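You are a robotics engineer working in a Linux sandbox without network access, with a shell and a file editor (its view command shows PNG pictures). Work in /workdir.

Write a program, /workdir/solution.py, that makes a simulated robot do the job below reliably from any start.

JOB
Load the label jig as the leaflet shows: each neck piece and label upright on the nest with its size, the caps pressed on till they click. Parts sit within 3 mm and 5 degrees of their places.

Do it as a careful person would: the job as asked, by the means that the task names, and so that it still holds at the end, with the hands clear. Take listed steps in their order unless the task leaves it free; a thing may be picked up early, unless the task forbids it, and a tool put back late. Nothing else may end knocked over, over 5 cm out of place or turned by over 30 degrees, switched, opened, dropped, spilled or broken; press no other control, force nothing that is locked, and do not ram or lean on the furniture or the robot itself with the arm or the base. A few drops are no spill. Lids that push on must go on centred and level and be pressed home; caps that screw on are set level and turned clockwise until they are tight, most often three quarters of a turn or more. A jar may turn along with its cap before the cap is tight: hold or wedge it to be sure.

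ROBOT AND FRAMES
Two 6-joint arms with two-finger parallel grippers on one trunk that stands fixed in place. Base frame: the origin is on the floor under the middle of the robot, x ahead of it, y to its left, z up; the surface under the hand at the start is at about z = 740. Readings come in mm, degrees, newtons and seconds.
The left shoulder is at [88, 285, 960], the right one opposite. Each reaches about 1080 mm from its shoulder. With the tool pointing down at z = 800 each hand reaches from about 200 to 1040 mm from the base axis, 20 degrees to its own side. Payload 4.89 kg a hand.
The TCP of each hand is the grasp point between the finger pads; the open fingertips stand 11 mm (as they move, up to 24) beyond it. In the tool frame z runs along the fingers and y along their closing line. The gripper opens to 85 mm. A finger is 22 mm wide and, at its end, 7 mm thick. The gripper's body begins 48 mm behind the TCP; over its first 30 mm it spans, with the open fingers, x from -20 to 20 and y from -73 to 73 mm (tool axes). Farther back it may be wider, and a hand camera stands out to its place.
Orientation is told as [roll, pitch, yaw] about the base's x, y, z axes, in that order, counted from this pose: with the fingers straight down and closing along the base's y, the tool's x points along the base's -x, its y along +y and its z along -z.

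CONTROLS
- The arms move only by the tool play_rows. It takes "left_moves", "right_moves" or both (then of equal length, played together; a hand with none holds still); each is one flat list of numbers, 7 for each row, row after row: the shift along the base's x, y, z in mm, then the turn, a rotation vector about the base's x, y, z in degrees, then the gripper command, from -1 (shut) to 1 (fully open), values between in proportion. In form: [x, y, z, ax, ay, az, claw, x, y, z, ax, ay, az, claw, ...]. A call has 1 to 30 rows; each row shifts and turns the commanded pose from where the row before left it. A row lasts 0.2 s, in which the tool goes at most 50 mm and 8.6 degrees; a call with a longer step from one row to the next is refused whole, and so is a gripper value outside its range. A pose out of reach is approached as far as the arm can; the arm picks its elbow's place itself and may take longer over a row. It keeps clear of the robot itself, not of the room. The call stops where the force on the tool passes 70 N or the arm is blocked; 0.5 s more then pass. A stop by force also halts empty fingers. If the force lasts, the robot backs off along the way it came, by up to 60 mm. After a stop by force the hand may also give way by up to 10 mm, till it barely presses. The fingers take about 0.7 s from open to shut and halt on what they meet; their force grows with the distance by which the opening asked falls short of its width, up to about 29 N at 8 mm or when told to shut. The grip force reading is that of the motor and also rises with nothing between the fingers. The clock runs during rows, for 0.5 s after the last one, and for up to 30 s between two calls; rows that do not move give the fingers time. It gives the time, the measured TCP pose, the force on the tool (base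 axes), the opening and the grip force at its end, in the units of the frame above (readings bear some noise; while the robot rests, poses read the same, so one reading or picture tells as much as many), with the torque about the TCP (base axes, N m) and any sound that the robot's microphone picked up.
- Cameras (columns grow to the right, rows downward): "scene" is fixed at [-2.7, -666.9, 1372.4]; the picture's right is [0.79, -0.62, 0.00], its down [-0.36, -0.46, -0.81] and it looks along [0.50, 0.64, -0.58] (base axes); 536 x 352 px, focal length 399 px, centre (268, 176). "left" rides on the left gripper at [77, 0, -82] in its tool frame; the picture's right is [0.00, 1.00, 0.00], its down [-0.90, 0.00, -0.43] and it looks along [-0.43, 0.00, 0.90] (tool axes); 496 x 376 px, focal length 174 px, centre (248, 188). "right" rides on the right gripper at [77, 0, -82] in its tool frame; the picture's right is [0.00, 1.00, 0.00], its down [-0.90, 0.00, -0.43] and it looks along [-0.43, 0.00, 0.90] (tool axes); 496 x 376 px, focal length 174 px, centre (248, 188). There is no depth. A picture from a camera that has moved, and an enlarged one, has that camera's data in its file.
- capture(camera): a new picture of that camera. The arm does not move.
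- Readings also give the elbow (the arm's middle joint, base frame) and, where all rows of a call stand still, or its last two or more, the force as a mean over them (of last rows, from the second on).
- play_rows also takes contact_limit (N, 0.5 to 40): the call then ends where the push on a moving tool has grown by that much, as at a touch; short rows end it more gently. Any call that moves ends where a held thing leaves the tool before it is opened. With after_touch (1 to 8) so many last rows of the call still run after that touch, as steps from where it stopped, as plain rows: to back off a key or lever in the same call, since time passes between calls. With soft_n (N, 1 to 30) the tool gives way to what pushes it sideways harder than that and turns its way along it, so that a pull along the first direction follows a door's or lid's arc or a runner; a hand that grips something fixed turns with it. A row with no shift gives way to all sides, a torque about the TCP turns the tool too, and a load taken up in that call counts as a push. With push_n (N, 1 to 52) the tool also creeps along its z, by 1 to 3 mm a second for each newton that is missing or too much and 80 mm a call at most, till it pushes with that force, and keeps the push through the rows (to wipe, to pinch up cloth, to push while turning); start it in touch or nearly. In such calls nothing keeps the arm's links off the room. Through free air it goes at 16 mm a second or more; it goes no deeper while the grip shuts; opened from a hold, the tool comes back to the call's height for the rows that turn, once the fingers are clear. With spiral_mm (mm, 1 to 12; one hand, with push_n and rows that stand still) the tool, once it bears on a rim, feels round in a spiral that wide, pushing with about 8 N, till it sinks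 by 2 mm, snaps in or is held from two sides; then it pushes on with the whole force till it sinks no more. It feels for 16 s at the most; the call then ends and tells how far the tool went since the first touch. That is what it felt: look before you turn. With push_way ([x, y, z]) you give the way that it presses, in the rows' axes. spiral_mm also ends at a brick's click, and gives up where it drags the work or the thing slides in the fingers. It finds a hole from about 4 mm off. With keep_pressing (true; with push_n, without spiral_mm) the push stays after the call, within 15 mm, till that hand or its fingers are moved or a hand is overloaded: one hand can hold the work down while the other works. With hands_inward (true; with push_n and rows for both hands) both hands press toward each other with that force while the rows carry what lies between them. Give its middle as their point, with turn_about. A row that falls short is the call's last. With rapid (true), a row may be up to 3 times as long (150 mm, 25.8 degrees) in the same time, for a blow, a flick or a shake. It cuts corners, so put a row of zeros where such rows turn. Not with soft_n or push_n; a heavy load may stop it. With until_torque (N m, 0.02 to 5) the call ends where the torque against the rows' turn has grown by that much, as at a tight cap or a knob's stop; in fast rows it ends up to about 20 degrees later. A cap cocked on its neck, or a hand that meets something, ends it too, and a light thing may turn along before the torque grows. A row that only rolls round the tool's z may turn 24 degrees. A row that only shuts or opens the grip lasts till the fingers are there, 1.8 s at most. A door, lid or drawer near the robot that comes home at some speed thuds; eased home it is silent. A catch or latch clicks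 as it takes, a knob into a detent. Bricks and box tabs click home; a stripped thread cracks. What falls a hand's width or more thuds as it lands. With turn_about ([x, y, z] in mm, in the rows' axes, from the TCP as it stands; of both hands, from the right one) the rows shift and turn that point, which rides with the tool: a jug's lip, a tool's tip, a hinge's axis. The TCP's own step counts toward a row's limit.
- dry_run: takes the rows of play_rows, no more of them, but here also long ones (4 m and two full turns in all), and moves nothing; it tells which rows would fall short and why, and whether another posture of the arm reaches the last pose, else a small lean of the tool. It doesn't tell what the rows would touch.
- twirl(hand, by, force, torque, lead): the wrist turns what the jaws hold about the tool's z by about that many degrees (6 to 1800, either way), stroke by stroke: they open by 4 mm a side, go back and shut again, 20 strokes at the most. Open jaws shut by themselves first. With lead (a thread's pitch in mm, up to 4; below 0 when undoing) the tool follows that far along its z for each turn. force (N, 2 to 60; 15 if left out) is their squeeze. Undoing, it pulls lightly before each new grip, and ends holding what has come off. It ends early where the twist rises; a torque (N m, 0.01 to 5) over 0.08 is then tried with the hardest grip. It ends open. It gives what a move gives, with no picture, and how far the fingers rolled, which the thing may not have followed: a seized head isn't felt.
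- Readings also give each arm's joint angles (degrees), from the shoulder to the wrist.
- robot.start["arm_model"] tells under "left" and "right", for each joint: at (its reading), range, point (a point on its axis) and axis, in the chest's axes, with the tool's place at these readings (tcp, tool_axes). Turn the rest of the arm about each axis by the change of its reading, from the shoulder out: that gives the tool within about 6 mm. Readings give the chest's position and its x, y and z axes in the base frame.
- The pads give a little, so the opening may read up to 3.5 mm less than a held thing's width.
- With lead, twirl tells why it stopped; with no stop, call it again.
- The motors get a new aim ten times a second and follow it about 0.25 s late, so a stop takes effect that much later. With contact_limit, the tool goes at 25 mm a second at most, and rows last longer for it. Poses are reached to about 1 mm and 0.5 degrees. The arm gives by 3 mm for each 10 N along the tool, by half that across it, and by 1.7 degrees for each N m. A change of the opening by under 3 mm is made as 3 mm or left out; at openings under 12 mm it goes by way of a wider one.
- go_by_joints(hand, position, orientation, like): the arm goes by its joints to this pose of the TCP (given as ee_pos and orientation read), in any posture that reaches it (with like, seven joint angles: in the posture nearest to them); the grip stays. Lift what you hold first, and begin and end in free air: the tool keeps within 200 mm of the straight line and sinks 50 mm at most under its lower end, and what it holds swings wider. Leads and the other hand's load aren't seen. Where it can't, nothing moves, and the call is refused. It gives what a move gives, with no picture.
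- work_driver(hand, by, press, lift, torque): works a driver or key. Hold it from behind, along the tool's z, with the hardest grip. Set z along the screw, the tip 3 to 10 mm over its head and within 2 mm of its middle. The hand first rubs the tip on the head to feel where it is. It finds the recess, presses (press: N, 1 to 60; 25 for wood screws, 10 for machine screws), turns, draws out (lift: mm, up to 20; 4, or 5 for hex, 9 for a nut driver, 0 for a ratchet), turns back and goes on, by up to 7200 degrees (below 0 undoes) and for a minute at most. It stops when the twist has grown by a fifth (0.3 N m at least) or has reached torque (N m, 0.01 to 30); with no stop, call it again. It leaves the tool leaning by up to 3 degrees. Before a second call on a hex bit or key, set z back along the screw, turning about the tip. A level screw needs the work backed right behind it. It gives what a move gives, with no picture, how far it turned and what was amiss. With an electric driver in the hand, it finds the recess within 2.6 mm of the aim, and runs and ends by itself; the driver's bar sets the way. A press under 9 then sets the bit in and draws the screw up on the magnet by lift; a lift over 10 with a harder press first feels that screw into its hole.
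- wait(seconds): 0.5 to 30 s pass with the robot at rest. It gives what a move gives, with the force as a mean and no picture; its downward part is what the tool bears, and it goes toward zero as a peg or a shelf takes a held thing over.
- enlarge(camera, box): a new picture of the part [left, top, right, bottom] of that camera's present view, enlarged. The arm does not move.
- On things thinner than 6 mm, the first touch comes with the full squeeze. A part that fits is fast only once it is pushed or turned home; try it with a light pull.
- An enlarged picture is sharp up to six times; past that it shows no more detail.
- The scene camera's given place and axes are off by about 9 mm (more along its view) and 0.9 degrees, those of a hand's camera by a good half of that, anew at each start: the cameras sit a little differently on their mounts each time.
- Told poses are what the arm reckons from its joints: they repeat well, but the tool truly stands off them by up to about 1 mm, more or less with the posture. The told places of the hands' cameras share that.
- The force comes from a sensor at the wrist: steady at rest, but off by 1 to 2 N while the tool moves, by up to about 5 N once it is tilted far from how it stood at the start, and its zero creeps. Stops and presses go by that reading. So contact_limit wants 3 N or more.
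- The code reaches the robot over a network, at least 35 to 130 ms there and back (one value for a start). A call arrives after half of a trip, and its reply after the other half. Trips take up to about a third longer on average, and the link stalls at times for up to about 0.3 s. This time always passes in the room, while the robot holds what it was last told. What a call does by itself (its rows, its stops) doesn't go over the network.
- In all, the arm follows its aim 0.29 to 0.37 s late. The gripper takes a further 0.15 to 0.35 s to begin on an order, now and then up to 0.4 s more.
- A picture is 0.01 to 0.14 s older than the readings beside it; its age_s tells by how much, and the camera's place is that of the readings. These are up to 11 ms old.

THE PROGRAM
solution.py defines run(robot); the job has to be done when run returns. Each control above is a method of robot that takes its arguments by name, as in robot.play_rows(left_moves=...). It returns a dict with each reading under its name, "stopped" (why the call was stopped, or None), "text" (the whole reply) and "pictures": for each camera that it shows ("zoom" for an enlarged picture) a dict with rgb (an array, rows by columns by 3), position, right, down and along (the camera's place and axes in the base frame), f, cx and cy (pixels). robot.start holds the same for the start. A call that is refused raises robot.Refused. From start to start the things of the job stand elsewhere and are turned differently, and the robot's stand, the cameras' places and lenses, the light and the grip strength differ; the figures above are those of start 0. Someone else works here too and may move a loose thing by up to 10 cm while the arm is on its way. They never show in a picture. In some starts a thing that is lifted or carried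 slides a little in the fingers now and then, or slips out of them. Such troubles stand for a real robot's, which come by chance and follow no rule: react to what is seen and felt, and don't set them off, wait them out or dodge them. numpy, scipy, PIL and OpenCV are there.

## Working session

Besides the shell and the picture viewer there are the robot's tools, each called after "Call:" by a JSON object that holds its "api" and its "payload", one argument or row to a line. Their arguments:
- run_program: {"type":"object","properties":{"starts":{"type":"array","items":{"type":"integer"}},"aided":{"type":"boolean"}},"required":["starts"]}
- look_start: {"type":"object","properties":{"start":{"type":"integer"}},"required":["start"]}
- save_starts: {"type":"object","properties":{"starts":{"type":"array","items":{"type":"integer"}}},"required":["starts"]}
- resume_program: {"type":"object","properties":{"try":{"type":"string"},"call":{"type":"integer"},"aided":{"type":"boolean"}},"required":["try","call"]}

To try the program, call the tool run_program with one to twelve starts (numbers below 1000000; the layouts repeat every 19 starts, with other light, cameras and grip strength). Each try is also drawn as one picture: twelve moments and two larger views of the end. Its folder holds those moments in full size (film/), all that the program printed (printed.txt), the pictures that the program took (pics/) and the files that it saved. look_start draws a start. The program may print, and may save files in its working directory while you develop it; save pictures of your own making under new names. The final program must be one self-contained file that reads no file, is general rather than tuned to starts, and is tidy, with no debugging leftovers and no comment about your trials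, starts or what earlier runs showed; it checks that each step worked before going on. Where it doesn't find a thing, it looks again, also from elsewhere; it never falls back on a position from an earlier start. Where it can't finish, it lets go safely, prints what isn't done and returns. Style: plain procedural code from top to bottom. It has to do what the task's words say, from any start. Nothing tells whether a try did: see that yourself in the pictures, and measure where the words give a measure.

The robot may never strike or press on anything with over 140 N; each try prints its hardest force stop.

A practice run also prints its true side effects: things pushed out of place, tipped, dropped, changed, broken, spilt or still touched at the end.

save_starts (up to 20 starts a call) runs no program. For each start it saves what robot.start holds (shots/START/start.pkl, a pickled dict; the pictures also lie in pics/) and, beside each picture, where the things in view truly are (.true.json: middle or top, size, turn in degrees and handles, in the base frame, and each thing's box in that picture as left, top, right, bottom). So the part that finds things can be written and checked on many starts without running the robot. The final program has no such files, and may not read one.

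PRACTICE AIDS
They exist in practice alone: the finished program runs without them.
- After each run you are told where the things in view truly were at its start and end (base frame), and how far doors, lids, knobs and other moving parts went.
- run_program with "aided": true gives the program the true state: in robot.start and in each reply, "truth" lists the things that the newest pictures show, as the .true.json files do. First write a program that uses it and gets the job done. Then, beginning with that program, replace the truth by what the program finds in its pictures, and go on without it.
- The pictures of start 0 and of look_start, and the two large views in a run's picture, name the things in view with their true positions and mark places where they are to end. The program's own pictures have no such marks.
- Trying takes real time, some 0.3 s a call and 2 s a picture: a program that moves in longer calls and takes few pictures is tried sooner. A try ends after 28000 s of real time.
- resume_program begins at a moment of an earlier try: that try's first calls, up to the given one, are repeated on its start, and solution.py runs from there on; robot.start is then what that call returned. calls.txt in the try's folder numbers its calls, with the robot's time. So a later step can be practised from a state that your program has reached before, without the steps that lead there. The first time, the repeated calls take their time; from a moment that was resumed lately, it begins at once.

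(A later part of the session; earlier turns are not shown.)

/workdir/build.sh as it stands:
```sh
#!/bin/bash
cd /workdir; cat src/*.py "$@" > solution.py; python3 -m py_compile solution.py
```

```bash
cd /workdir && cat src/c_work.py
```

```text
# ---------------------------------------------------------------- finding the loose parts

# For each kind, in the leaflet's order: the hand; the height that it mostly lies at, over the jig's top;
# over the part's underside the height of the fingertips, the least height of a finger's corner, and at its
# place the height of what is under the fingers; the grip's y; the openings to come down with, to squeeze
# to, that are read in the hold, and to let go with; how far off it may be in the fingers (see fit).
KINDS = {
    "pad": dict(hand="left", level=-4, tips=2.5, corner=1.5, floor=0, y=0,
                wide=67, shut=48, held=54.5, loose=64, slack=(8, 0.5, 2, 1, 4, 1)),
    "neck piece": dict(hand="left", level=3, tips=-3, corner=-5.5, floor=0, y=-2.8,
                       wide=62, shut=43.5, held=48.4, loose=56, slack=(8, 1.5, 1.5, 5, 3, 2)),
    "guide": dict(hand="right", level=3, tips=7, corner=4.5, floor=3, y=0,
                  wide=32, shut=0, held=13.9, loose=28, slack=(8, 0.4, 2, 0.6, 3, 0.6)),
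    "cap": dict(hand="right", level=-4, tips=8.5, corner=4, floor=0, y=0,
                wide=27, shut=0, held=17.2, loose=26, slack=(5, 0.4, 2, 0.01, 3, 1)),
    "label": dict(hand="right", level=3, tips=-4.3, corner=-5.8, floor=3, y=0,
                  wide=40, shut=25, held=28.1, loose=34, slack=(8, 0.6, 1.5, 1.5, 3, 2)),
}
SURVEY = [(-130, 300), (30, 300), (-130, 0), (30, 0), (-260, 250), (-130, 520), (30, 520), (-130, -250), (30, -250)]
THIN = ("neck piece", "label")
HOVER = 40.0


def places(kind):
    """The places for a kind of part: the size that each takes, if it matters, and its pose in the jig."""
    nests = list(zip(world["sizes"], STICKERS))
    if kind == "pad":
        return [(None, pose(x + STICKER_TO_NEST, y, 0, -90)) for _, (x, y) in nests]
    if kind == "neck piece":
        return [(size, pose(x + STICKER_TO_NEST, y, 8, -90)) for size, (x, y) in nests]
    if kind == "guide":
        return [(None, pose(x + STICKER_TO_WINDOW, 0, 9.5, -90)) for _, (x, y) in nests if y > 0]
    if kind == "cap":
        return [(None, pose(x + STICKER_TO_WINDOW, np.sign(y) * POST_Y, 12.5)) for _, (x, y) in nests]
    return [(size, pose(x + STICKER_TO_WINDOW, y, 9.5, -90)) for size, (x, y) in nests]


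def place_pose(kind, index):
    return world["plate"][KINDS[kind]["hand"]] @ places(kind)[index][1]


def parts_of(kind, placed=None):
    return [part for part in world["parts"]
            if part["kind"] == kind and placed in (None, part["place"] is not None)]


def forget(gone):
    world["parts"] = [part for part in world["parts"] if not any(part is other for other in gone)]


def fixtures(hand):
    """The table, the trays with their rests, and the bare jig."""
    plate = world["plate"][hand]
    found = [solid(world["room"], (-245, 450), (-800, 800), (-40, -PLATE_HEIGHT)),
             solid(plate, (-95, 95), (-140, 140), (-PLATE_HEIGHT, 0))]
    for side, tray in world["tray"].items():
        found += [block(raised(tray, -8), 0, 0, *TRAY_HALF, 8), *(block(tray, *rest, 7) for rest in RESTS[side])]
    for (x, y), (wall_x, wall_y, *half), end in itertools.product(STICKERS, NEST_WALLS, (-1, 1)):
        found.append(block(plate, x + STICKER_TO_NEST + wall_x, y + end * wall_y, *half, 5))
    return found + [block(plate, *post[:2, 3], 4, 4, POST_TOP) for _, post in places("cap")]


def surroundings(part):
    """All that stands or lies round a part."""
    others = [block(levelled(other["T"]) if other["place"] is not None else other["T"], *box, 2)
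              for other in world["parts"] if other is not part for box in BULK[other["kind"]]]
    return world["furniture"] + fixtures(KINDS[part["kind"]]["hand"]) + others


def footprint(kind, grown=0.0):
    """Points all over a part's underside, in its seat."""
    x, y = np.meshgrid(grid(140, 2), grid(40, 2))
    inside = in_neck(x, y, grown) if kind == "neck piece" else in_box(x, y, *(extent(kind)[:2] + grown))
    return np.stack([x, y, 0 * x], -1)[inside]


def settle_height(part, within):
    """Set a level part's height to that of what is under it, if it is seen so near."""
    seat = seat_of(part)
    misses = ground(carry(seat, footprint(part["kind"])), surroundings(part)) - seat[2, 3]
    if abs(misses).min() < within and tilt_of(seat) < 4:
        part["T"] = raised(part["T"], misses[abs(misses).argmin()])


def is_new(kind, T):
    """Whether a part seen there is one more, and within the bounds of the work."""
    x, y, _ = carry(inverse(world["room"]), T[:3, 3])
    known = parts_of(kind) + (parts_of("guide") if kind == "cap" else [])
    return (-255 < x < 180 and (y > -440 or x < -20) and len(parts_of(kind)) < len(places(kind))
            and all(apart(T, part["T"]) > SEARCH[kind][5] for part in known))


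def survey(wanted):
    """Look for the loose parts of a kind and for their neighbours, farther afield till all are found."""
    hand = KINDS[wanted]["hand"]
    kinds = [wanted] + {"pad": ["neck piece"], "cap": ["label"]}.get(wanted, [])
    forget([part for kind in kinds for part in parts_of(kind, placed=False)])
    spots = [carry(world["room"], [x, SIDE[hand] * y, 0]) for x, y in SURVEY]
    if world["lost_at"] is not None:
        spots.insert(0, np.array([*world["lost_at"][:2], spots[0][2]]))
    doubtful = []
    for number, centre in enumerate(spots):
        missing = [kind for kind in kinds if len(parts_of(kind)) < len(places(kind))]
        if not missing or wanted not in missing and number > 1 or number > 4 and parts_of(wanted, placed=False):
            break
        if stand_over(hand, centre, 340):
            view = look(hand)
            for kind in missing:
                for T in spot(view, kind, centre + [0, 0, KINDS[kind]["level"]], 200)[:10]:
                    part = is_new(kind, T) and recognise(look_at_part(hand, kind, T), kind, T[:3, 3], 12)
                    if part and is_new(kind, part["T"]):
                        settle_height(part, 5)
                        (world["parts"] if part["support"] > 0.7 else doubtful).append(part)
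        if number >= 3:
            doubtful = admit_doubtful(wanted, doubtful)
    world["lost_at"] = None
    if not parts_of(wanted, placed=False):
        raise Trouble(f"no loose {wanted} was found")


def admit_doubtful(kind, doubtful):
    """Look closer at the likeliest of the doubtful finds, and take up those that prove to be parts."""
    for part in sorted((part for part in doubtful if part["kind"] == kind), key=lambda part: -part["support"])[:4]:
        if is_new(kind, part["T"]) and all(apart(part["T"], T) > 15 for T in world["false"]):
            if examine(part):
                world["parts"].append(part)
            else:
                world["false"].append(part["T"])
    return []


def lose(part, how="is not where it was"):
    """Give a part up for lost, so that all loose ones of its kind are looked for anew."""
    world["lost_at"] = (hand_pose(KINDS[part["kind"]]["hand"]) if part is world["held"] else part["T"])[:3, 3]
    forget([part, *parts_of(part["kind"], placed=False)])
    raise Trouble(f"a {part['kind']} {how}")


def examine(part):
    """Look at a part from three sides to tell just how it lies. Tells whether it is there."""
    kind, hand = part["kind"], KINDS[part["kind"]]["hand"]
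    middle, views = middle_of(part), []
    for aside in ((0, -95, 0), (0, 95, 0), (-70, 0, 0)):
        if stand_over(hand, middle + aside, 185):
            views.append(look_at_part(hand, kind, seat_of(part), 22))
    if len(views) < 2:
        return False
    best = part["T"], 0
    for height in (0, 8, -8):
        if kind == "cap":
            found = spot(views[-1], kind, middle + [0, 0, height - CAP_HEIGHT / 2], 18)
            fitted = fit_cap(views, raised(found[0], CAP_HEIGHT / 2)[:3, 3]) if found else best
        else:
            leans = [pose(), *(pose(0, 0, 0, 0, *lean) for lean in ((12, 0), (-12, 0), (0, 15), (0, -15)))]
            starts = [raised(part["T"], height), *(raised(levelled(part["T"]), height) @ lean for lean in leans)]
            fitted = best_fit(views, kind, part["size"], starts, (10, 10, 10, 10, 20, 20))
        best = max(best, fitted, key=lambda result: result[1])
        if best[1] > 0.75:
            break
    if best[1] > 0.55:
        part["T"] = best[0]
        settle_height(part, 1.2)
    return best[1] > 0.55


def look_again(hand, part):
    """Update a part's pose from where the hand is."""
    kind = part["kind"]
    view = look_at_part(hand, kind, part["T"])
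    slack = LOOSE_SLACK if kind != "cap" else (6, 6, 1, 0.01, 1, 1) if tilt_of(part["T"]) % 150 < 30 else (1, 6, 6, 0.01, 3, 8)
    T, support = fit([view], kind, part["size"], part["T"], slack)
    if support < 0.6:
        found = kind != "cap" and recognise(look_at_part(hand, kind, part["T"], 45), kind, part["T"][:3, 3], 30)
        if not found or found["support"] < 0.6 or found["size"] != part["size"]:
            lose(part)
        T = found["T"]
    part["T"] = T


# ---------------------------------------------------------------- taking and putting

def seat_of(part):
    """The frame that grips are told in: the part's own, but level under a cap, with x along a lying one."""
    T = part["T"]
    if part["kind"] != "cap":
        return T if tilt_of(T) > 4 else levelled(T)
    yaw = np.degrees(np.arctan2(T[1, 2], T[0, 2])) if is_lying(part) else 0
    return pose(*middle_of(part) - [0, 0, CAP_HEIGHT / 2], yaw)


def is_lying(cap):
    return abs(cap["T"][2, 2]) < 0.7


def grip_at(kind, turn, pitch, along=0.0, **other):
    """The hand's pose in a part's seat."""
    grip = dict(KINDS[kind], **other)
    lean = np.sin(np.radians(pitch))
    tips = max(grip["tips"], grip["corner"] + 11 * abs(lean))
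    return pose(0, grip["y"], tips, turn) @ pose(along - 4 * lean, pitch=pitch) @ pose(z=finger_reach(grip["held"]))


def grips_for(part):
    """Costs and poses of the ways to grip a part."""
    kind = part["kind"]
    if kind != "cap":
        return [(pitch, grip_at(kind, turn, pitch)) for turn in (0, 180) for pitch in (0, 10, 20, 30, 45, 57)]
    ways = [(turn, {}) for turn in range(-150, 151, 15)]
    if is_lying(part):
        ways = [(turn, {} if turn % 180 else dict(tips=3.5, corner=2)) for turn in (-90, 90, 0, 180)]
    return [(pitch / 2 + abs(along), grip_at(kind, turn, pitch, along, **other))
            for turn, other in ways for pitch in (0, 10, 20, 30, 45) for along in (0, -4, 4, -8, 8)]


def choose(hand, options, gap, solids):
    """The number of the cheapest (cost, pose) option that keeps clear and that the arm can come down to."""
    hull, ranked = hand_hull(gap), []
    for number, (cost, G) in enumerate(options):
        lowest = carry(G, hull[:, :3])[:, 2].min()
        near = [box for box in solids if box["top"] > lowest + 0.5]
        if abs(yaw_of(G)) < 160 and fits(G, hull, near):
            crowding = (np.maximum(7 - clearances(G, hull, near), 0) ** 2).sum()
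            turning = abs(yaw_of(G)) / 20 + abs(yaw_of(G) - yaw_of(hand_pose(hand))) / 60
            ranked.append((cost + crowding / 2 + turning, number))
    for _, number in sorted(ranked):
        if route(hand, raised(options[number][1], HOVER), options[number][1]):
            return number
    raise Trouble(f"the {hand} hand finds no way to {np.round(options[0][1][:3, 3])}")


def holds(kind):
    grip = KINDS[kind]
    gap = reading(grip["hand"], "finger_gap")
    return not world["slipped"] and max(grip["shut"] + 1.5, grip["held"] - 3.5) < gap < grip["held"] + 3.5


def check_hold(part):
    if not holds(part["kind"]):
        lose(part, "is not in the fingers")


def same_grip(A, B):
    """Whether the fingertips stand about alike in two poses of the hand, whichever way round."""
    tips = carry(inverse(A) @ B, list(itertools.product((-11, 11), (-15, 15), [-23])))
    return bool(np.linalg.norm(abs(tips) - [11, 15, 23], axis=1).max() < 6.5)


def take(part, grips):
    """Come over a part, look once more, grip it and lift it."""
    kind = part["kind"]
    grip, hand = KINDS[kind], KINDS[kind]["hand"]
    seat = seat_of(part)
    options = [(cost + sum(60 * same_grip(seat @ G, bad) for bad in world["blocked"]), seat @ G) for cost, G in grips]
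    in_seat = grips[choose(hand, options, grip["wide"], surroundings(part))][1]
    travel(hand, raised(seat @ in_seat, HOVER), gap=grip["wide"])
    look_again(hand, part)
    settle_height(part, 2.5)
    goal = seat_of(part) @ in_seat
    if apart(seat, seat_of(part)) > 10 or abs(wrap(yaw_of(seat) - yaw_of(seat_of(part)))) > 10:
        raise Trouble(f"the {kind} has been moved")
    if lower(hand, goal, step=4) > 2:
        world["blocked"].append(goal)
        raise Trouble(f"the fingers met something beside the {kind}")
    set_gap(hand, grip["shut"])
    if kind == "cap" and tilt_of(part["T"]) < 30:
        part["T"] = pose(*part["T"][:3, 3], yaw_of(goal))
    part.update(in_hand=inverse(hand_pose(hand)) @ part["T"], home=part["T"])
    world.update(held=part, slipped=False)
    check_hold(part)
    rise(hand, HOVER)
    check_hold(part)


def release(part):
    """Open the fingers, at first by a little for a thin part, which clings to them, and rise."""
    grip = KINDS[part["kind"]]
    part["T"] = hand_pose(grip["hand"]) @ part["in_hand"]
    if part["kind"] in THIN:
        set_gap(grip["hand"], grip["held"] + 3.1)
    set_gap(grip["hand"], grip["loose"])
    world["held"] = None
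    rise(grip["hand"], HOVER)


def measure_in_hand(part):
    """See how the part sits in the fingers."""
    kind = part["kind"]
    hand = KINDS[kind]["hand"]
    check_hold(part)
    expected = hand_pose(hand) @ part["in_hand"]
    if kind == "guide":
        near = np.sign(carry(inverse(part["in_hand"]), CAMERA_IN_HAND)[0])
        view = look_at(hand, carry(expected, list(itertools.product((near * 15, near * 105), (-28, 28), [3]))))
    else:
        view = look_at_part(hand, kind, expected)
    in_sight = 0.2 if kind == "cap" else 0.45
    T, support = fit([view], kind, part["size"], expected, KINDS[kind]["slack"], in_sight)
    if support < 0.75:
        slack = np.multiply(KINDS[kind]["slack"], (2, 2, 3, 2, 5, 2))
        starts = [expected @ pose(x, pitch=pitch) for x in (0, -8, 8) for pitch in (0, -12, 12)]
        other = best_fit([view], kind, part["size"], starts, slack, in_sight)
        T, support = other if other[1] > support + 0.1 else (T, support)
    if support < 0.45:
        raise Trouble(f"the {kind} is not seen clearly in the fingers")
    part["in_hand"] = inverse(hand_pose(hand)) @ T


def touching_pose(part, T):
    """The hand's pose that has the part at T, raised to where the fingers rest on what is under them."""
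    grip = KINDS[part["kind"]]
    G = T @ inverse(part["in_hand"])
    lowest = carry(G, hand_hull(grip["held"])[:, :3])[:, 2].min()
    return raised(G, max(0, T[2, 3] + grip["floor"] - lowest))


def put(part, index):
    """Carry the held part over its place, see how it is held, and lower it till it touches down."""
    kind = part["kind"]
    grip, hand = KINDS[kind], KINDS[kind]["hand"]
    turns = {"pad": (0, 180), "guide": (0, 180), "cap": range(0, 360, 30)}.get(kind, (0,))
    options = [(0, touching_pose(part, place_pose(kind, index) @ pose(yaw=turn))) for turn in turns]
    turn = pose(yaw=turns[choose(hand, options, grip["loose"], surroundings(part))])
    travel(hand, raised(touching_pose(part, place_pose(kind, index) @ turn), 30))
    if follow_jig(hand):
        travel(hand, raised(touching_pose(part, place_pose(kind, index) @ turn), 30))
    for x, y in ((0, 0), (0, 0), (0.9, 0), (-0.9, 0), (0, 0.9), (0, -0.9)):
        if (x, y) == (0, 0):
            measure_in_hand(part)
        goal = touching_pose(part, pose(x, y) @ place_pose(kind, index) @ turn)
        height = lower(hand, goal, beyond=4, force=10 if kind in ("guide", "cap") else 4)
        check_hold(part)
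        if height < {"pad": 1.8, "cap": 4.5}.get(kind, 3):
            release(part)
            return
        move(hand, raised(goal, 16), step=10)
    raise Trouble(f"the {kind} does not go down into its place")


def let_go(hand):
    """Put what the hand holds back where it came from, or else down where it is, and rise clear."""
    part = world["held"]
    if part is not None and holds(part["kind"]):
        goal = part["home"] @ inverse(part["in_hand"])
        try:
            travel(hand, raised(goal, HOVER))
            lower(hand, goal, beyond=0.5)
        except Trouble:
            if holds(part["kind"]):
                lower(hand, at_height(hand_pose(hand), TABLE_Z + 15), step=4)
        if holds(part["kind"]):
            return release(part)
    if part is not None:
        world["lost_at"] = hand_pose(hand)[:3, 3]
        forget([part, *parts_of(part["kind"], placed=False)])
        set_gap(hand, max(KINDS[part["kind"]]["loose"], reading(hand, "finger_gap") + 6))
    world["held"] = None
    rise(hand, max(10, SAFE_Z - hand_pose(hand)[2, 3]))


# ---------------------------------------------------------------- the caps

TURN_FROM, TURN_TO = 57, -33


def turning_grip(turn, pitch):
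    return grip_at("cap", turn, pitch, tips=0, corner=1.3)


def set_down(cap, grips):
    """Set the held cap down, by one of these grips, where the guides lay and where it can be turned over."""
    seats = [world["tray"]["right"] @ pose(x, y, 0, yaw)
             for x in (-5, -45, 35) for y in (-50, -80) for yaw in range(-90, 91, 30)]
    obstacles = [box for box in surroundings(cap) if box["top"] > seats[0][2, 3] + 3]
    free = [seat for seat in seats if all(apart(seat, other["T"]) > 55 for other in world["parts"] if other is not cap)
            and clearances(seat @ turning_grip(0, TURN_FROM), hand_hull(30), obstacles).min() > 8]
    while free:
        number = choose("right", [(0, seat @ grip) for seat in free for grip in grips], 28, obstacles)
        seat = free.pop(number // len(grips))
        if route("right", raised(seat @ turning_grip(0, TURN_FROM), HOVER), seat @ turning_grip(0, TURN_FROM)):
            goal = seat @ grips[number % len(grips)]
            travel("right", raised(goal, HOVER))
            check_hold(cap)
            lower("right", goal, beyond=12)
            release(cap)
            cap["on_bench"] = True
            return
    raise Trouble("there is no room to turn the cap over")


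def right_cap(cap):
    """Bring a cap that lies or is upside down a step nearer to standing: into the open, then a quarter turn a time."""
    turns = (0,) if is_lying(cap) else range(-120, 121, 30)
    if cap.pop("on_bench", False):
        take(cap, [(0, turning_grip(turn, TURN_FROM)) for turn in turns])
        set_down(cap, [turning_grip(0, TURN_TO)])
    else:
        take(cap, grips_for(cap))
        in_seat = inverse(seat_of(cap)) @ cap["T"] @ inverse(cap["in_hand"])
        set_down(cap, [pose(yaw=turn) @ in_seat for turn in turns])


def press_cap(index, clicks):
    """Press the cap home with the shut fingertips, harder and harder till it clicks."""
    top = raised(place_pose("cap", index), CAP_HEIGHT + finger_reach(0))
    if world["clicks"] == clicks and index not in world["clicked"]:
        travel("right", raised(top, 15), gap=0)
        set_gap("right", 0)
        if abs(lower("right", top, beyond=2) - 1.5) > 3.5:
            raise Trouble("the cap does not stand on its post")
        for force in (15, 28, 40, 51):
            if world["clicks"] == clicks:
                play("right", [STILL] * 6, push_n=force)
        move("right", raised(top, HOVER), step=20)
        if world["clicks"] == clicks:
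            print("A cap was pressed as hard as can be, but no click was heard.")
    world["clicked"].add(index)


# ---------------------------------------------------------------- thin parts that lie flat

def drag(piece, goal):
    """Press two fingertips lightly on a neck piece and slide it to the goal."""
    hand, seat = KINDS[piece["kind"]]["hand"], levelled(piece["T"])
    presses = [pose(0, -5, 1.5, turn) @ pose(z=finger_reach(50)) for turn in (-90, 90)]
    press = presses[choose(hand, [(0, seat @ G) for G in presses], 50, world["furniture"])]
    travel(hand, raised(seat @ press, 15), gap=50)
    if abs(lower(hand, seat @ press, beyond=3)) > 2.5:
        raise Trouble("the neck piece was not felt where it was seen")
    move(hand, raised(hand_pose(hand), -1.5), step=2)
    shift = at_height(levelled(goal), seat[2, 3]) @ inverse(seat)
    play(hand, rows_between(hand_pose(hand), shift @ hand_pose(hand), 4, 3) + [STILL], contact_limit=10)
    piece["T"] = shift @ piece["T"]
    rise(hand, HOVER)


# ---------------------------------------------------------------- the job

def off_place(part, index):
    """How far a part is from a place: level distance, height and turn."""
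    kind = part["kind"]
    error = inverse(place_pose(kind, index)) @ part["T"]
    turn = 0 if kind == "cap" else wrap(yaw_of(error), 180 if kind in ("pad", "guide") else 360)
    return np.array([np.hypot(*error[:2, 3]), abs(error[2, 3]), max(abs(turn), tilt_of(error))])


def sits(part, index):
    limits = {"neck piece": (1.8, 1.2, 3), "label": (3, 1.5, 5)}.get(part["kind"], (2.5, 2.5, 3.5))
    return all(off_place(part, index) < limits)


def confirm(part, index):
    """Look whether the part sits at its place, and note that it does."""
    kind = part["kind"]
    hand, place = KINDS[kind]["hand"], place_pose(kind, index)
    part["place"] = None
    slack = (3, 3, 1, 0.01, 1, 1) if kind == "cap" else (6, 6, 1, 6, 1.5, 1.5)
    part["T"], support = fit([look_at_part(hand, kind, place)], kind, part["size"], place, slack)
    if support < 0.5:
        lose(part)
    if not sits(part, index):
        raise Trouble(f"the {kind} does not sit true")
    part["place"] = index
    settle_height(part, 2.5)


def next_part(kind):
    """The loose part to load next: one that lies on the jig or on another first, else the nearest."""
    plate = world["plate"][KINDS[kind]["hand"]]

    def rank(part):
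        on_jig = in_box(*carry(inverse(plate), part["T"][:3, 3])[:2], 110, 170)
        tries = sum(apart(part["T"], T) < 20 for T in world["tried"])
        high = part["T"][2, 3] > plate[2, 3] + KINDS[kind]["level"] + 3 and kind != "cap"
        return not part.get("on_bench"), tries // 2, not on_jig, not high, apart(part["T"], plate)
    part = min(parts_of(kind, placed=False), key=rank)
    world["tried"].append(part["T"])
    return part


def next_place(part):
    """The empty place for a part: the one that it is at, else the farthest."""
    kind = part["kind"]
    filled = [other["place"] for other in parts_of(kind, placed=True)]
    distances = {index: apart(place_pose(kind, index), part["T"]) for index, (size, _) in enumerate(places(kind))
                 if index not in filled and size == part["size"]}
    if not distances:
        lose(part)
    return max(distances, key=lambda index: (distances[index] < 25, distances[index]))


def load_one(kind, wary):
    """Bring one loose part to its place, or a step nearer to it."""
    if not parts_of(kind, placed=False):
        survey(kind)
    part = next_part(kind)
    if (wary or kind == "cap") and not examine(part):
        lose(part)
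    index, clicks = next_place(part), world["clicks"]
    if kind == "cap" and tilt_of(part["T"]) > 45:
        return right_cap(part)
    if kind == "neck piece" and all(off_place(part, index) < (25, 1.2, 30)) and not sits(part, index):
        drag(part, place_pose(kind, index))
    elif not sits(part, index):
        take(part, grips_for(part))
        put(part, index)
    elif kind != "cap":
        part["place"] = index
        return
    if kind == "cap":
        press_cap(index, clicks)
    confirm(part, index)


def load_all(kind):
    """Load all parts of a kind, trying again after each trouble."""
    hand, troubles, checked = KINDS[kind]["hand"], [], False
    for _ in range(40):
        try:
            if len(parts_of(kind, placed=True)) < len(places(kind)):
                load_one(kind, wary=bool(troubles))
            elif checked:
                return
            else:
                checked = True
                stand_over(hand, world["plate"][hand][:3, 3], 230)
                follow_jig(hand)
                for part in parts_of(kind, placed=True):
                    confirm(part, part["place"])
        except Trouble as trouble:
            print(f"Trying again: {trouble}.")
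            let_go(hand)
            troubles.append(str(trouble))
            if len(troubles) > 12 or troubles.count(f"no loose {kind} was found") > 1:
                break
    raise Trouble(f"not every {kind} could be loaded")


def run(robot):
    begin(robot)
    undone = list(KINDS)
    try:
        learn_room()
        for kind in KINDS:
            if kind == "guide":
                park("left")
            load_all(kind)
            undone.remove(kind)
    except (Trouble, robot.Refused) as trouble:
        print(f"Stopped: {trouble}.")
    for hand in SIDE:
        try:
            if world["held"] is not None and KINDS[world["held"]["kind"]]["hand"] == hand:
                let_go(hand)
            park(hand)
        except (Trouble, robot.Refused) as trouble:
            print(f"The {hand} hand is not parked: {trouble}.")
    print("Not done: " + ", ".join(kind + "s" for kind in undone) + "." if undone else "The jig is loaded.")
```

```bash
cd /workdir && cat dev/log.py dev/mkresume.py dev/sum.py dev/xlib.py dev/vv.py dev/v.py dev/off.py; ls runs | tail -20; ls start0/pics
```

```text
# ---- dev logging
import pickle, time, os
_count=[0]
def _f(T): return ' '.join('%.1f'%v for v in [*T[:3,3],yaw_of(T),pitch_of(T),np.degrees(np.arcsin(T[2,1]))])
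def _rel(T,hand):
    P=world['plate'].get(hand); return _f(inverse(P)@T) if P is not None else _f(T)
_logf=open('log.txt','w')
def LOG(*a): print('%6.1f'%world['reply']['t'],*a,file=_logf,flush=True)
_make_view=make_view
def make_view(picture,camera):
    v=_make_view(picture,camera); _count[0]+=1; v['n']=_count[0]; v['camera']=camera
    d=dict(v); d['white']=world['white'][camera]; d['rgb']=np.asarray(picture['rgb']); d['free']=v['free'].astype(np.uint8); d['plate']=world['plate'].get(camera)
    os.makedirs('v',exist_ok=True); pickle.dump(d,open('v/%03d.pkl'%_count[0],'wb')); return v
_fit=fit; _fits=open('fits.pkl','wb')
def fit(views,kind,size,T,slack,*a):
    r=_fit(views,kind,size,T,slack,*a); import sys
    who=sys._getframe(1).f_code.co_name
    pickle.dump(dict(who=who,views=[v['n'] for v in views],kind=kind,size=size,T0=T,slack=slack,T=r[0],support=r[1]),_fits); _fits.flush()
    if who not in('<genexpr>','best_fit'): LOG('   fit',who,[v['n'] for v in views],kind,size,'|',_rel(r[0],views[0]['camera']),'| d',_f(inverse(T)@r[0]),'| s %.2f'%r[1])
    return r
_best_fit=best_fit
def best_fit(views,kind,size,starts,slack,*a):
    r=_best_fit(views,kind,size,starts,slack,*a); LOG('   best',[v['n'] for v in views],kind,size,'|',_rel(r[0],views[0]['camera']),'| d',_f(inverse(starts[0])@r[0]),'| s %.2f'%r[1]); return r
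_fit_cap=fit_cap
def fit_cap(views,middle):
    T,s=_fit_cap(views,middle); LOG('   cap',[v['n'] for v in views],_rel(T,'right'),'tilt %.0f s %.2f'%(tilt_of(T),s),'bore %.2f %.2f'%(bore_showing(views,T),bore_showing(views,T@pose(z=CAP_HEIGHT,pitch=180)))); return T,s
_lower=lower
def lower(hand,goal,*a,**k):
    h=_lower(hand,goal,*a,**k); LOG('   lower',_rel(goal,hand),'-> %.1f'%h,'err',_f(inverse(goal)@hand_pose(hand)),reading(hand,'wrist_force'),reading(hand,'wrist_torque'),(world['reply']['stopped'] or '')[:30]); return h
_set_gap=set_gap
def set_gap(hand,gap):
    _set_gap(hand,gap); LOG('   gap',gap,reading(hand,'finger_gap'),reading(hand,'gripper_force'))
_play=play
def play(hand,rows,**o):
    r=_play(hand,rows,**o); t=world['reply']['text']
    if 'heard' in t or 'push_n' in o or (r and 'contact_limit' not in o): LOG('   play',o,r,[l for l in t.split('\n') if 'heard' in l],reading(hand,'ee_pos'),reading(hand,'wrist_force'))
    return r
_sticker=sticker_middle
def sticker_middle(view,plate,index,*a):
    m=_sticker(view,plate,index,*a)
    if a and m is not None: LOG('   sticker',view['n'],index,np.round(m-carry(plate,[*STICKERS[index],0]),1)[:2])
    return m
_jip=jig_in_place
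def jig_in_place(v,p):
    r=_jip(v,p)
    if not r: LOG('   jig not confirmed',v['n'])
    return r
def _wrap(name):
    g=globals()[name]
    def h(*a,**k):
        LOG(name,*[(x['kind'],x['size']) if isinstance(x,dict) else x for x in a if isinstance(x,(dict,str,int))],'call',len(_calls))
        try: return g(*a,**k)
        except Trouble as e: LOG('TROUBLE',name,e); raise
    globals()[name]=h
for _n in ('survey','take','put','examine','drag','locate_tray','set_down','press_cap','confirm','let_go'): _wrap(_n)
_calls=[]
_load_one=load_one
def load_one(kind,wary):
    os.makedirs('w',exist_ok=True); pickle.dump({k:v for k,v in world.items() if k not in('robot','reply')},open('w/%03d.pkl'%len(_calls),'wb'))
    LOG('== load_one',kind,'call',len(_calls)); return _load_one(kind,wary)
class _Spy:
    def __init__(s,r): s.r=r; s.start=r.start; s.Refused=r.Refused
    def __getattr__(s,n):
        def f(**k):
            _calls.append(n); return getattr(s.r,n)(**k)
        return f
_run=run
def run(robot):
    _run(_Spy(robot)); LOG('end',{h:(np.round(world['mount'][h],1),_f(world['plate'][h])) for h in world['plate']})
# usage: mkresume.py run call [extra.py]  -> solution.py that goes on from that snapshot
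import sys,glob,base64,py_compile
run,call=sys.argv[1],int(sys.argv[2])
src=''.join(open(f).read() for f in sorted(glob.glob('/workdir/src/*.py'))+['/workdir/dev/log.py'])
blob=base64.b64encode(open(f'/workdir/runs/{run}/w/{call:03d}.pkl','rb').read()).decode()
src+=f'''
import base64
_calls+=[0]*{call}
def learn_room(): world.update(pickle.loads(base64.b64decode("{blob}")))
def begin(robot): world.update(robot=robot,reply=robot.wait(seconds=0.5),slipped=False); _calls.pop() if 0 else 0
_load_all=load_all
def load_all(kind):
    if len(parts_of(kind,placed=True))<len(places(kind)): _load_all(kind)
'''
for f in sys.argv[3:]: src+=open(f).read()
open('/workdir/solution.py','w').write(src); py_compile.compile('/workdir/solution.py')
# usage: sum.py run-prefix : short digest of the logs
import sys,glob,re
for d in sorted(glob.glob(f'/workdir/runs/{sys.argv[1]}*')):
    L=open(d+'/log.txt').read().split('\n'); print('##',d.split('/')[-1],L[-2][:7])
    for i,l in enumerate(L):
        f=l.split()
        odd='TROUBLE' in l or 'left the tool' in l or 'jig not' in l or ('play' in l and 'push_n' not in l)
        if 'measure_in_hand' in l and '| d' in l:
            d=list(map(float,l.split('| d')[1].split('|')[0].split())); s=float(f[-1])
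            odd|=max(map(abs,d[:3]))>2.2 or max(map(abs,d[3:]))>2.5 or s<.7
        if 'fit confirm' in l:
            d=list(map(float,l.split('| d')[1].split('|')[0].split())); s=float(f[-1])
            odd|=(d[0]**2+d[1]**2)**.5>1.5 or abs(d[2])>1.5 or max(map(abs,d[3:]))>2.2 or s<.62
        if 'look_again' in l and '| d' in l: odd|=float(f[-1])<.7
        if len(f)>1 and f[1]=='lower': odd|=abs(float(l.split('->')[1].split()[0]))>2.1
        if "push_n': 40" in l or "push_n': 51" in l: odd=True
        if odd: print(l[:165])
def see(h,kind,T,half=40):
    stand_over(h,T[:3,3],190)
    p=recognise(look_at_part(h,kind,T,half),kind,T[:3,3],half)
    LOG('SEE',_rel(p['T'],h) if p else None); return p
def peek(h,p,tag):
    T,s=_fit([look_at_part(h,p['kind'],p['T'])],p['kind'],p['size'],p['T'],(8,8,1.5,5,3,3),0.45); LOG('PEEK',tag,_rel(T,h),'%.2f'%s,'hand',_rel(hand_pose(h),h),reading(h,'finger_gap'),reading(h,'wrist_force')); p['T']=T
# usage: vv.py ncols scale run:n run:n ...   (views with the best/last fit drawn)
exec(open('/workdir/dev/off.py').read())
ims=[]
for a in sys.argv[3:]:
    run,ns=a.split(':'); F=fits_of(run)
    for n in map(int,ns.split(',')):
        f=[f for f in F if n in f['views']]; v=V(run,n); tag=f"{run.split('start')[1]}:{n}"
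        if f:
            g=[x for x in f if x['who'] in('<genexpr>','best_fit')]; f=max(g,key=lambda x:x['support']) if g and f[-1] is g[-1] else f[-1]
            ims.append(draw(v,f['kind'],f['size'],f['T'],f"{tag} {f['who'][:7]} {f['support']:.2f}"))
        else: ims.append(draw(v,text=tag))
show(ims,int(sys.argv[1]),k=float(sys.argv[2]))
# usage: v.py run ncols scale n1 n2 ...   (views with the last fit drawn)
exec(open('/workdir/dev/off.py').read())
run=sys.argv[1]; F=fits_of(run); ims=[]
for n in map(int,sys.argv[4:]):
    f=[f for f in F if n in f['views']]; v=V(run,n)
    if f:
        g=[x for x in f if x['who'] in('<genexpr>','best_fit')]; f=max(g,key=lambda x:x['support']) if g and f[-1] is g[-1] else f[-1]
        ims.append(draw(v,f['kind'],f['size'],f['T'],f"{n} {f['who'][:10]} {f['support']:.2f}"))
    else: ims.append(draw(v,text=str(n)))
show(ims,int(sys.argv[2]),k=float(sys.argv[3]))
import sys,json,glob,pickle
src=''.join(open(f).read() for f in sorted(glob.glob('/workdir/src/*.py')))
exec(compile(src,'src','exec'),globals())
world.update(mount={c:np.zeros(6) for c in ('left','right','scene')},white={c:np.ones(3,np.float32) for c in ('left','right','scene')})
def loadpic(f):
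    d=json.load(open(f[:-4]+'.json')); d['rgb']=cv2.imread(f)[:,:,::-1]; return d
def loadview(f):
    v=pickle.load(open(f,'rb')); v['rgb']=v['rgb'].astype(np.float32)/v.get('white',1); v['free']=v['free'].astype(np.float32); return v
def show(ims,n,out='m1.png',k=1):
    ims=[cv2.resize(np.clip(i,0,255).astype(np.uint8),None,fx=k,fy=k,interpolation=cv2.INTER_AREA) for i in ims]
    ims=[i if i.ndim==3 else np.dstack([i]*3) for i in ims]
    h=max(i.shape[0] for i in ims); w=max(i.shape[1] for i in ims)
    o=np.zeros((h*((len(ims)+n-1)//n),w*n,3),np.uint8)
    for j,i in enumerate(ims): o[h*(j//n):h*(j//n)+i.shape[0],w*(j%n):w*(j%n)+i.shape[1]]=i
    cv2.imwrite(out,o[:,:,::-1])
def fits_of(run):
    out=[]; f=open(f'/workdir/runs/{run}/fits.pkl','rb')
    while True:
        try: out.append(pickle.load(f))
        except EOFError: return out
def V(run,n): return loadview(f'/workdir/runs/{run}/v/{n:03d}.pkl')
def fmt(T): return ' '.join('%.1f'%v for v in [*T[:3,3],yaw_of(T),pitch_of(T),np.degrees(np.arcsin(T[2,1]))])
def draw(v,kind=None,size=None,T=None,text='',gain=1.4):
    im=np.clip(v['rgb']*gain,0,255); im[v['free']<.5]*=[1,.8,1]; im=np.ascontiguousarray(im.astype(np.uint8))
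    if kind:
        for p in project(v,carry(T,outline(kind,size,v,T)[0])): cv2.circle(im,(int(round(p[0]*8)),int(round(p[1]*8))),8,(0,255,255),-1,cv2.LINE_AA,3)
    cv2.putText(im,text,(5,22),0,.7,(255,255,0),2); return im
018_start15
019_start1
020_start1
021_start1
022_start0
022_start10
022_start13
022_start14
022_start15
022_start2
022_start3
022_start6
022_start7
022_start8
023_start7
024_start7
025_start2
026_start2
027_start2
028_start2
000_left.json
000_left.png
000_right.json
000_right.png
000_scene.json
000_scene.png
```

View /workdir/start0/pics/000_scene.png

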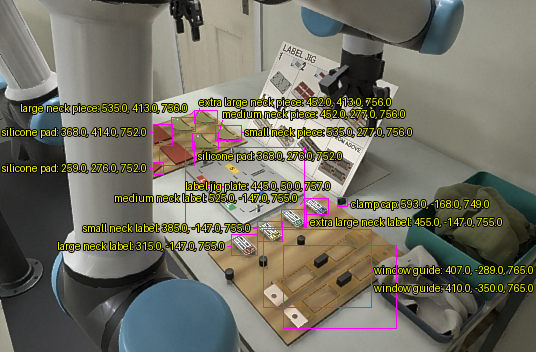

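```bash
cd /workdir && ./build.sh dev/log.py && python3 -m pyflakes solution.py 2>/dev/null | head; echo ok; df -h /workdir | tail -1; du -sh runs
```

```text
ok
/dev/vda        252G  6.3G   75G   8% /
4.9G	runs
```

Call:
{"api": "run_program", "payload": {
  "starts": [11,0]
}}

```text
start 11: the program ran to its end; ended at 992 s after 1127 calls; force stops 0; side effects: none; picture: runs/029_start11/film.png
truly, at the start (base frame, mm): label jig plate middle [545.0, -100.0, 757.0], turned -90.0 degrees; silicone pad middle [468.0, 264.0, 752.0], turned -90.0 degrees; small neck piece middle [635.0, 127.0, 756.0], turned -90.0 degrees; small neck label middle [485.0, -297.0, 755.0], turned -90.0 degrees; silicone pad middle [468.0, 126.0, 752.0], turned -90.0 degrees; medium neck piece middle [552.0, 127.0, 756.0], turned -90.0 degrees; medium neck label middle [625.0, -297.0, 755.0], turned -90.0 degrees; large neck piece middle [635.0, 263.0, 756.0], turned -90.0 degrees; large neck label middle [415.0, -297.0, 755.0], turned -90.0 degrees; silicone pad middle [351.0, 112.0, 752.0], turned 120.0 degrees; extra large neck piece middle [552.0, 263.0, 756.0], turned -90.0 degrees; extra large neck label middle [555.0, -297.0, 755.0], turned -90.0 degrees; window guide middle [510.0, -425.0, 765.0], turned 0.0 degrees; window guide middle [510.0, -500.0, 765.0], turned 0.0 degrees; clamp cap middle [655.0, -373.0, 756.0], turned 28.0 degrees; clamp cap middle [354.0, -300.0, 756.0], turned 30.0 degrees
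truly, at the end (base frame, mm): label jig plate middle [545.0, -100.0, 757.0], turned -90.0 degrees; silicone pad middle [597.0, -40.0, 756.0], turned -90.0 degrees; small neck piece middle [598.0, -39.0, 761.0], turned -90.0 degrees; small neck label middle [596.0, -40.0, 762.0], turned -90.0 degrees; silicone pad middle [597.0, -160.0, 756.0], turned -90.0 degrees; medium neck piece middle [597.0, -159.0, 761.0], turned -90.0 degrees; medium neck label middle [596.0, -160.0, 762.0], turned -89.0 degrees; silicone pad middle [507.0, -40.0, 756.0], turned -90.0 degrees; large neck piece middle [508.0, -39.0, 761.0], turned -90.0 degrees; large neck label middle [507.0, -40.0, 762.0], turned -89.0 degrees; silicone pad middle [507.0, -159.0, 756.0], turned 90.0 degrees; extra large neck piece middle [508.0, -159.0, 761.0], turned -90.0 degrees; extra large neck label middle [506.0, -160.0, 762.0], turned -89.0 degrees; window guide middle [596.0, -101.0, 772.0], turned -90.0 degrees; window guide middle [505.0, -100.0, 772.0], turned -90.0 degrees; clamp cap middle [506.0, -224.0, 773.0], turned 28.0 degrees
Trying again: a cap is not where it was.
Trying again: a cap is not where it was.
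Trying again: a cap is not where it was.
Trying again: a cap is not where it was.
Trying again: a cap is not where it was.
Trying again: a cap is not where it was.
Trying again: a cap is not where it was.
Trying again: a cap is not where it was.
The jig is loaded.

start 0: the program ran to its end; ended at 661 s after 757 calls; force stops 0; side effects: none; picture: runs/029_start0/film.png
truly, at the start (base frame, mm): label jig plate middle [445.0, 50.0, 757.0], turned -90.0 degrees; silicone pad middle [368.0, 414.0, 752.0], turned -90.0 degrees; small neck piece middle [535.0, 277.0, 756.0], turned -90.0 degrees; small neck label middle [385.0, -147.0, 755.0], turned -90.0 degrees; silicone pad middle [368.0, 276.0, 752.0], turned -90.0 degrees; medium neck piece middle [452.0, 277.0, 756.0], turned -90.0 degrees; medium neck label middle [525.0, -147.0, 755.0], turned -90.0 degrees; silicone pad middle [282.0, 414.0, 752.0], turned -90.0 degrees; large neck piece middle [535.0, 413.0, 756.0], turned -90.0 degrees; large neck label middle [315.0, -147.0, 755.0], turned -90.0 degrees; silicone pad middle [259.0, 276.0, 752.0], turned 116.0 degrees; extra large neck piece middle [452.0, 413.0, 756.0], turned -90.0 degrees; extra large neck label middle [455.0, -147.0, 755.0], turned -90.0 degrees; window guide middle [407.0, -289.0, 765.0], turned -178.0 degrees; window guide middle [410.0, -350.0, 765.0], turned 0.0 degrees; clamp cap middle [593.0, -168.0, 749.0], turned 46.0 degrees
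truly, at the end (base frame, mm): label jig plate middle [445.0, 50.0, 757.0], turned -90.0 degrees; silicone pad middle [497.0, 110.0, 756.0], turned -90.0 degrees; small neck piece middle [497.0, 110.0, 761.0], turned -90.0 degrees; small neck label middle [497.0, 110.0, 762.0], turned -90.0 degrees; silicone pad middle [498.0, -10.0, 756.0], turned -90.0 degrees; medium neck piece middle [497.0, -9.0, 761.0], turned -90.0 degrees; medium neck label middle [497.0, -10.0, 762.0], turned -90.0 degrees; silicone pad middle [408.0, 110.0, 756.0], turned -90.0 degrees; large neck piece middle [406.0, 112.0, 761.0], turned -92.0 degrees; large neck label middle [406.0, 110.0, 762.0], turned -90.0 degrees; silicone pad middle [408.0, -10.0, 756.0], turned 90.0 degrees; extra large neck piece middle [407.0, -10.0, 761.0], turned -90.0 degrees; extra large neck label middle [406.0, -10.0, 762.0], turned -90.0 degrees; window guide middle [496.0, 50.0, 772.0], turned -90.0 degrees; window guide middle [406.0, 50.0, 772.0], turned -90.0 degrees; clamp cap middle [406.0, -74.0, 773.0], turned -131.0 degrees
Trying again: the neck piece does not sit true.
Trying again: the neck piece does not sit true.
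Trying again: the fingers met something beside the cap.
Trying again: the fingers met something beside the cap.
The jig is loaded.
```

```bash
cd /workdir && python3 dev/sum.py 029 | cut -c1-170 | head -90
```

```text
## 029_start0  661.3 
 149.8    jig not confirmed 45
 243.9    fit measure_in_hand [68] neck piece L | -36.9 58.5 40.5 -86.0 -0.6 1.2 | d 1.8 1.0 -0.3 4.0 -0.4 1.0 | s 0.86
 251.9    fit confirm [69] neck piece L | -39.1 62.2 7.8 -93.9 0.4 0.1 | d -2.2 -1.1 -0.2 -3.9 0.4 0.1 | s 0.93
 251.9 TROUBLE confirm the neck piece does not sit true
 268.4    fit confirm [73] neck piece L | -38.4 62.0 8.1 -93.4 0.1 -0.1 | d -2.0 -0.4 0.1 -3.4 0.1 -0.1 | s 0.98
 268.4 TROUBLE confirm the neck piece does not sit true
 356.2    lower 152.2 -219.2 16.0 -9.9 10.0 0.0 -> 14.9 err -2.7 -0.3 14.7 -0.2 0.2 -0.1 [0.3, -0.1, 0.1] [-0.01, 0.04, 0.02] stopped in row 9 (right hand):
 356.2 TROUBLE take the fingers met something beside the cap
 370.4    lower 144.7 -217.9 16.0 -10.0 -0.0 0.0 -> 5.3 err -0.2 -0.0 5.3 -0.1 0.0 0.1 [-0.1, 0.3, 0.1] [-0.03, -0.02, -0.02] stopped in row 11 (right hand)
 370.4 TROUBLE take the fingers met something beside the cap
## 029_start11  991.8 
 474.6    fit look_again [138] cap None | -40.0 -337.4 14.6 -180.0 0.1 -0.0 | d -0.5 5.5 0.1 0.0 -0.0 0.0 | s 0.14
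 474.6 TROUBLE take a cap is not where it was
 516.6    fit look_again [156] cap None | -39.1 -343.0 14.1 -180.0 0.2 -1.4 | d -0.6 0.4 1.0 0.0 -0.1 1.0 | s 0.57
 516.6 TROUBLE take a cap is not where it was
 560.1    fit look_again [175] cap None | -38.9 -342.5 14.1 -180.0 -0.1 -1.4 | d -0.8 0.2 0.9 0.0 -0.1 0.7 | s 0.54
 560.1 TROUBLE take a cap is not where it was
 602.8    fit look_again [193] cap None | -40.1 -337.6 14.9 -180.0 0.1 0.2 | d 0.4 5.5 0.1 0.0 -0.0 0.0 | s 0.18
 602.8 TROUBLE take a cap is not where it was
 647.1    fit look_again [212] cap None | -38.9 -342.7 13.7 -180.0 0.1 -1.5 | d -0.4 0.5 0.9 -0.0 -0.1 1.2 | s 0.55
 647.1 TROUBLE take a cap is not where it was
 691.6    fit look_again [231] cap None | -39.4 -336.6 14.5 -180.0 0.2 -0.4 | d -0.0 5.4 0.1 0.0 -0.0 0.0 | s 0.15
 691.6 TROUBLE take a cap is not where it was
 735.5    fit look_again [250] cap None | -39.0 -342.7 14.2 -180.0 0.9 -1.1 | d -0.6 0.3 0.6 -0.0 -0.6 1.3 | s 0.59
 735.5 TROUBLE take a cap is not where it was
 778.8    fit look_again [269] cap None | -39.4 -337.6 14.6 -180.0 0.2 -0.4 | d 0.0 5.3 0.1 -0.0 -0.0 -0.0 | s 0.14
 778.8 TROUBLE take a cap is not where it was
 822.1    fit look_again [287] cap None | -38.7 -343.6 13.9 -180.0 0.3 -1.2 | d -0.2 0.2 0.9 -0.0 -0.3 0.7 | s 0.64
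```

View /workdir/runs/029_start11/film.png

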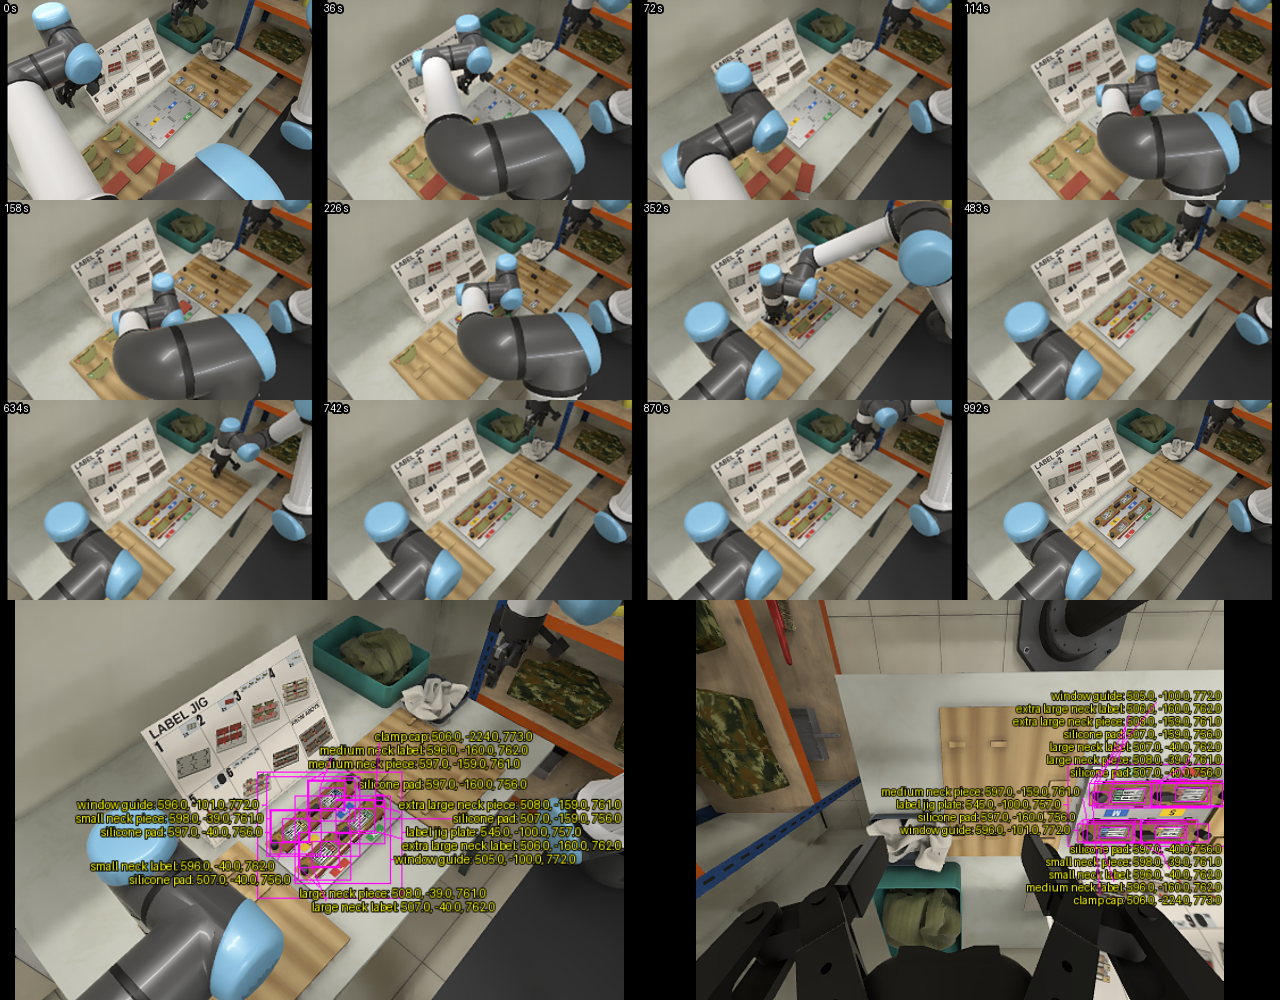

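```bash
cd /workdir && python3 dev/v.py 029_start11 3 0.85 138 156 175 193 287 137 && sed -n '/ 44[0-9]\.[0-9] ==/,/ 520\./p' runs/029_start11/log.txt | cut -c1-170 | head -70
```

```text
(no output)
```

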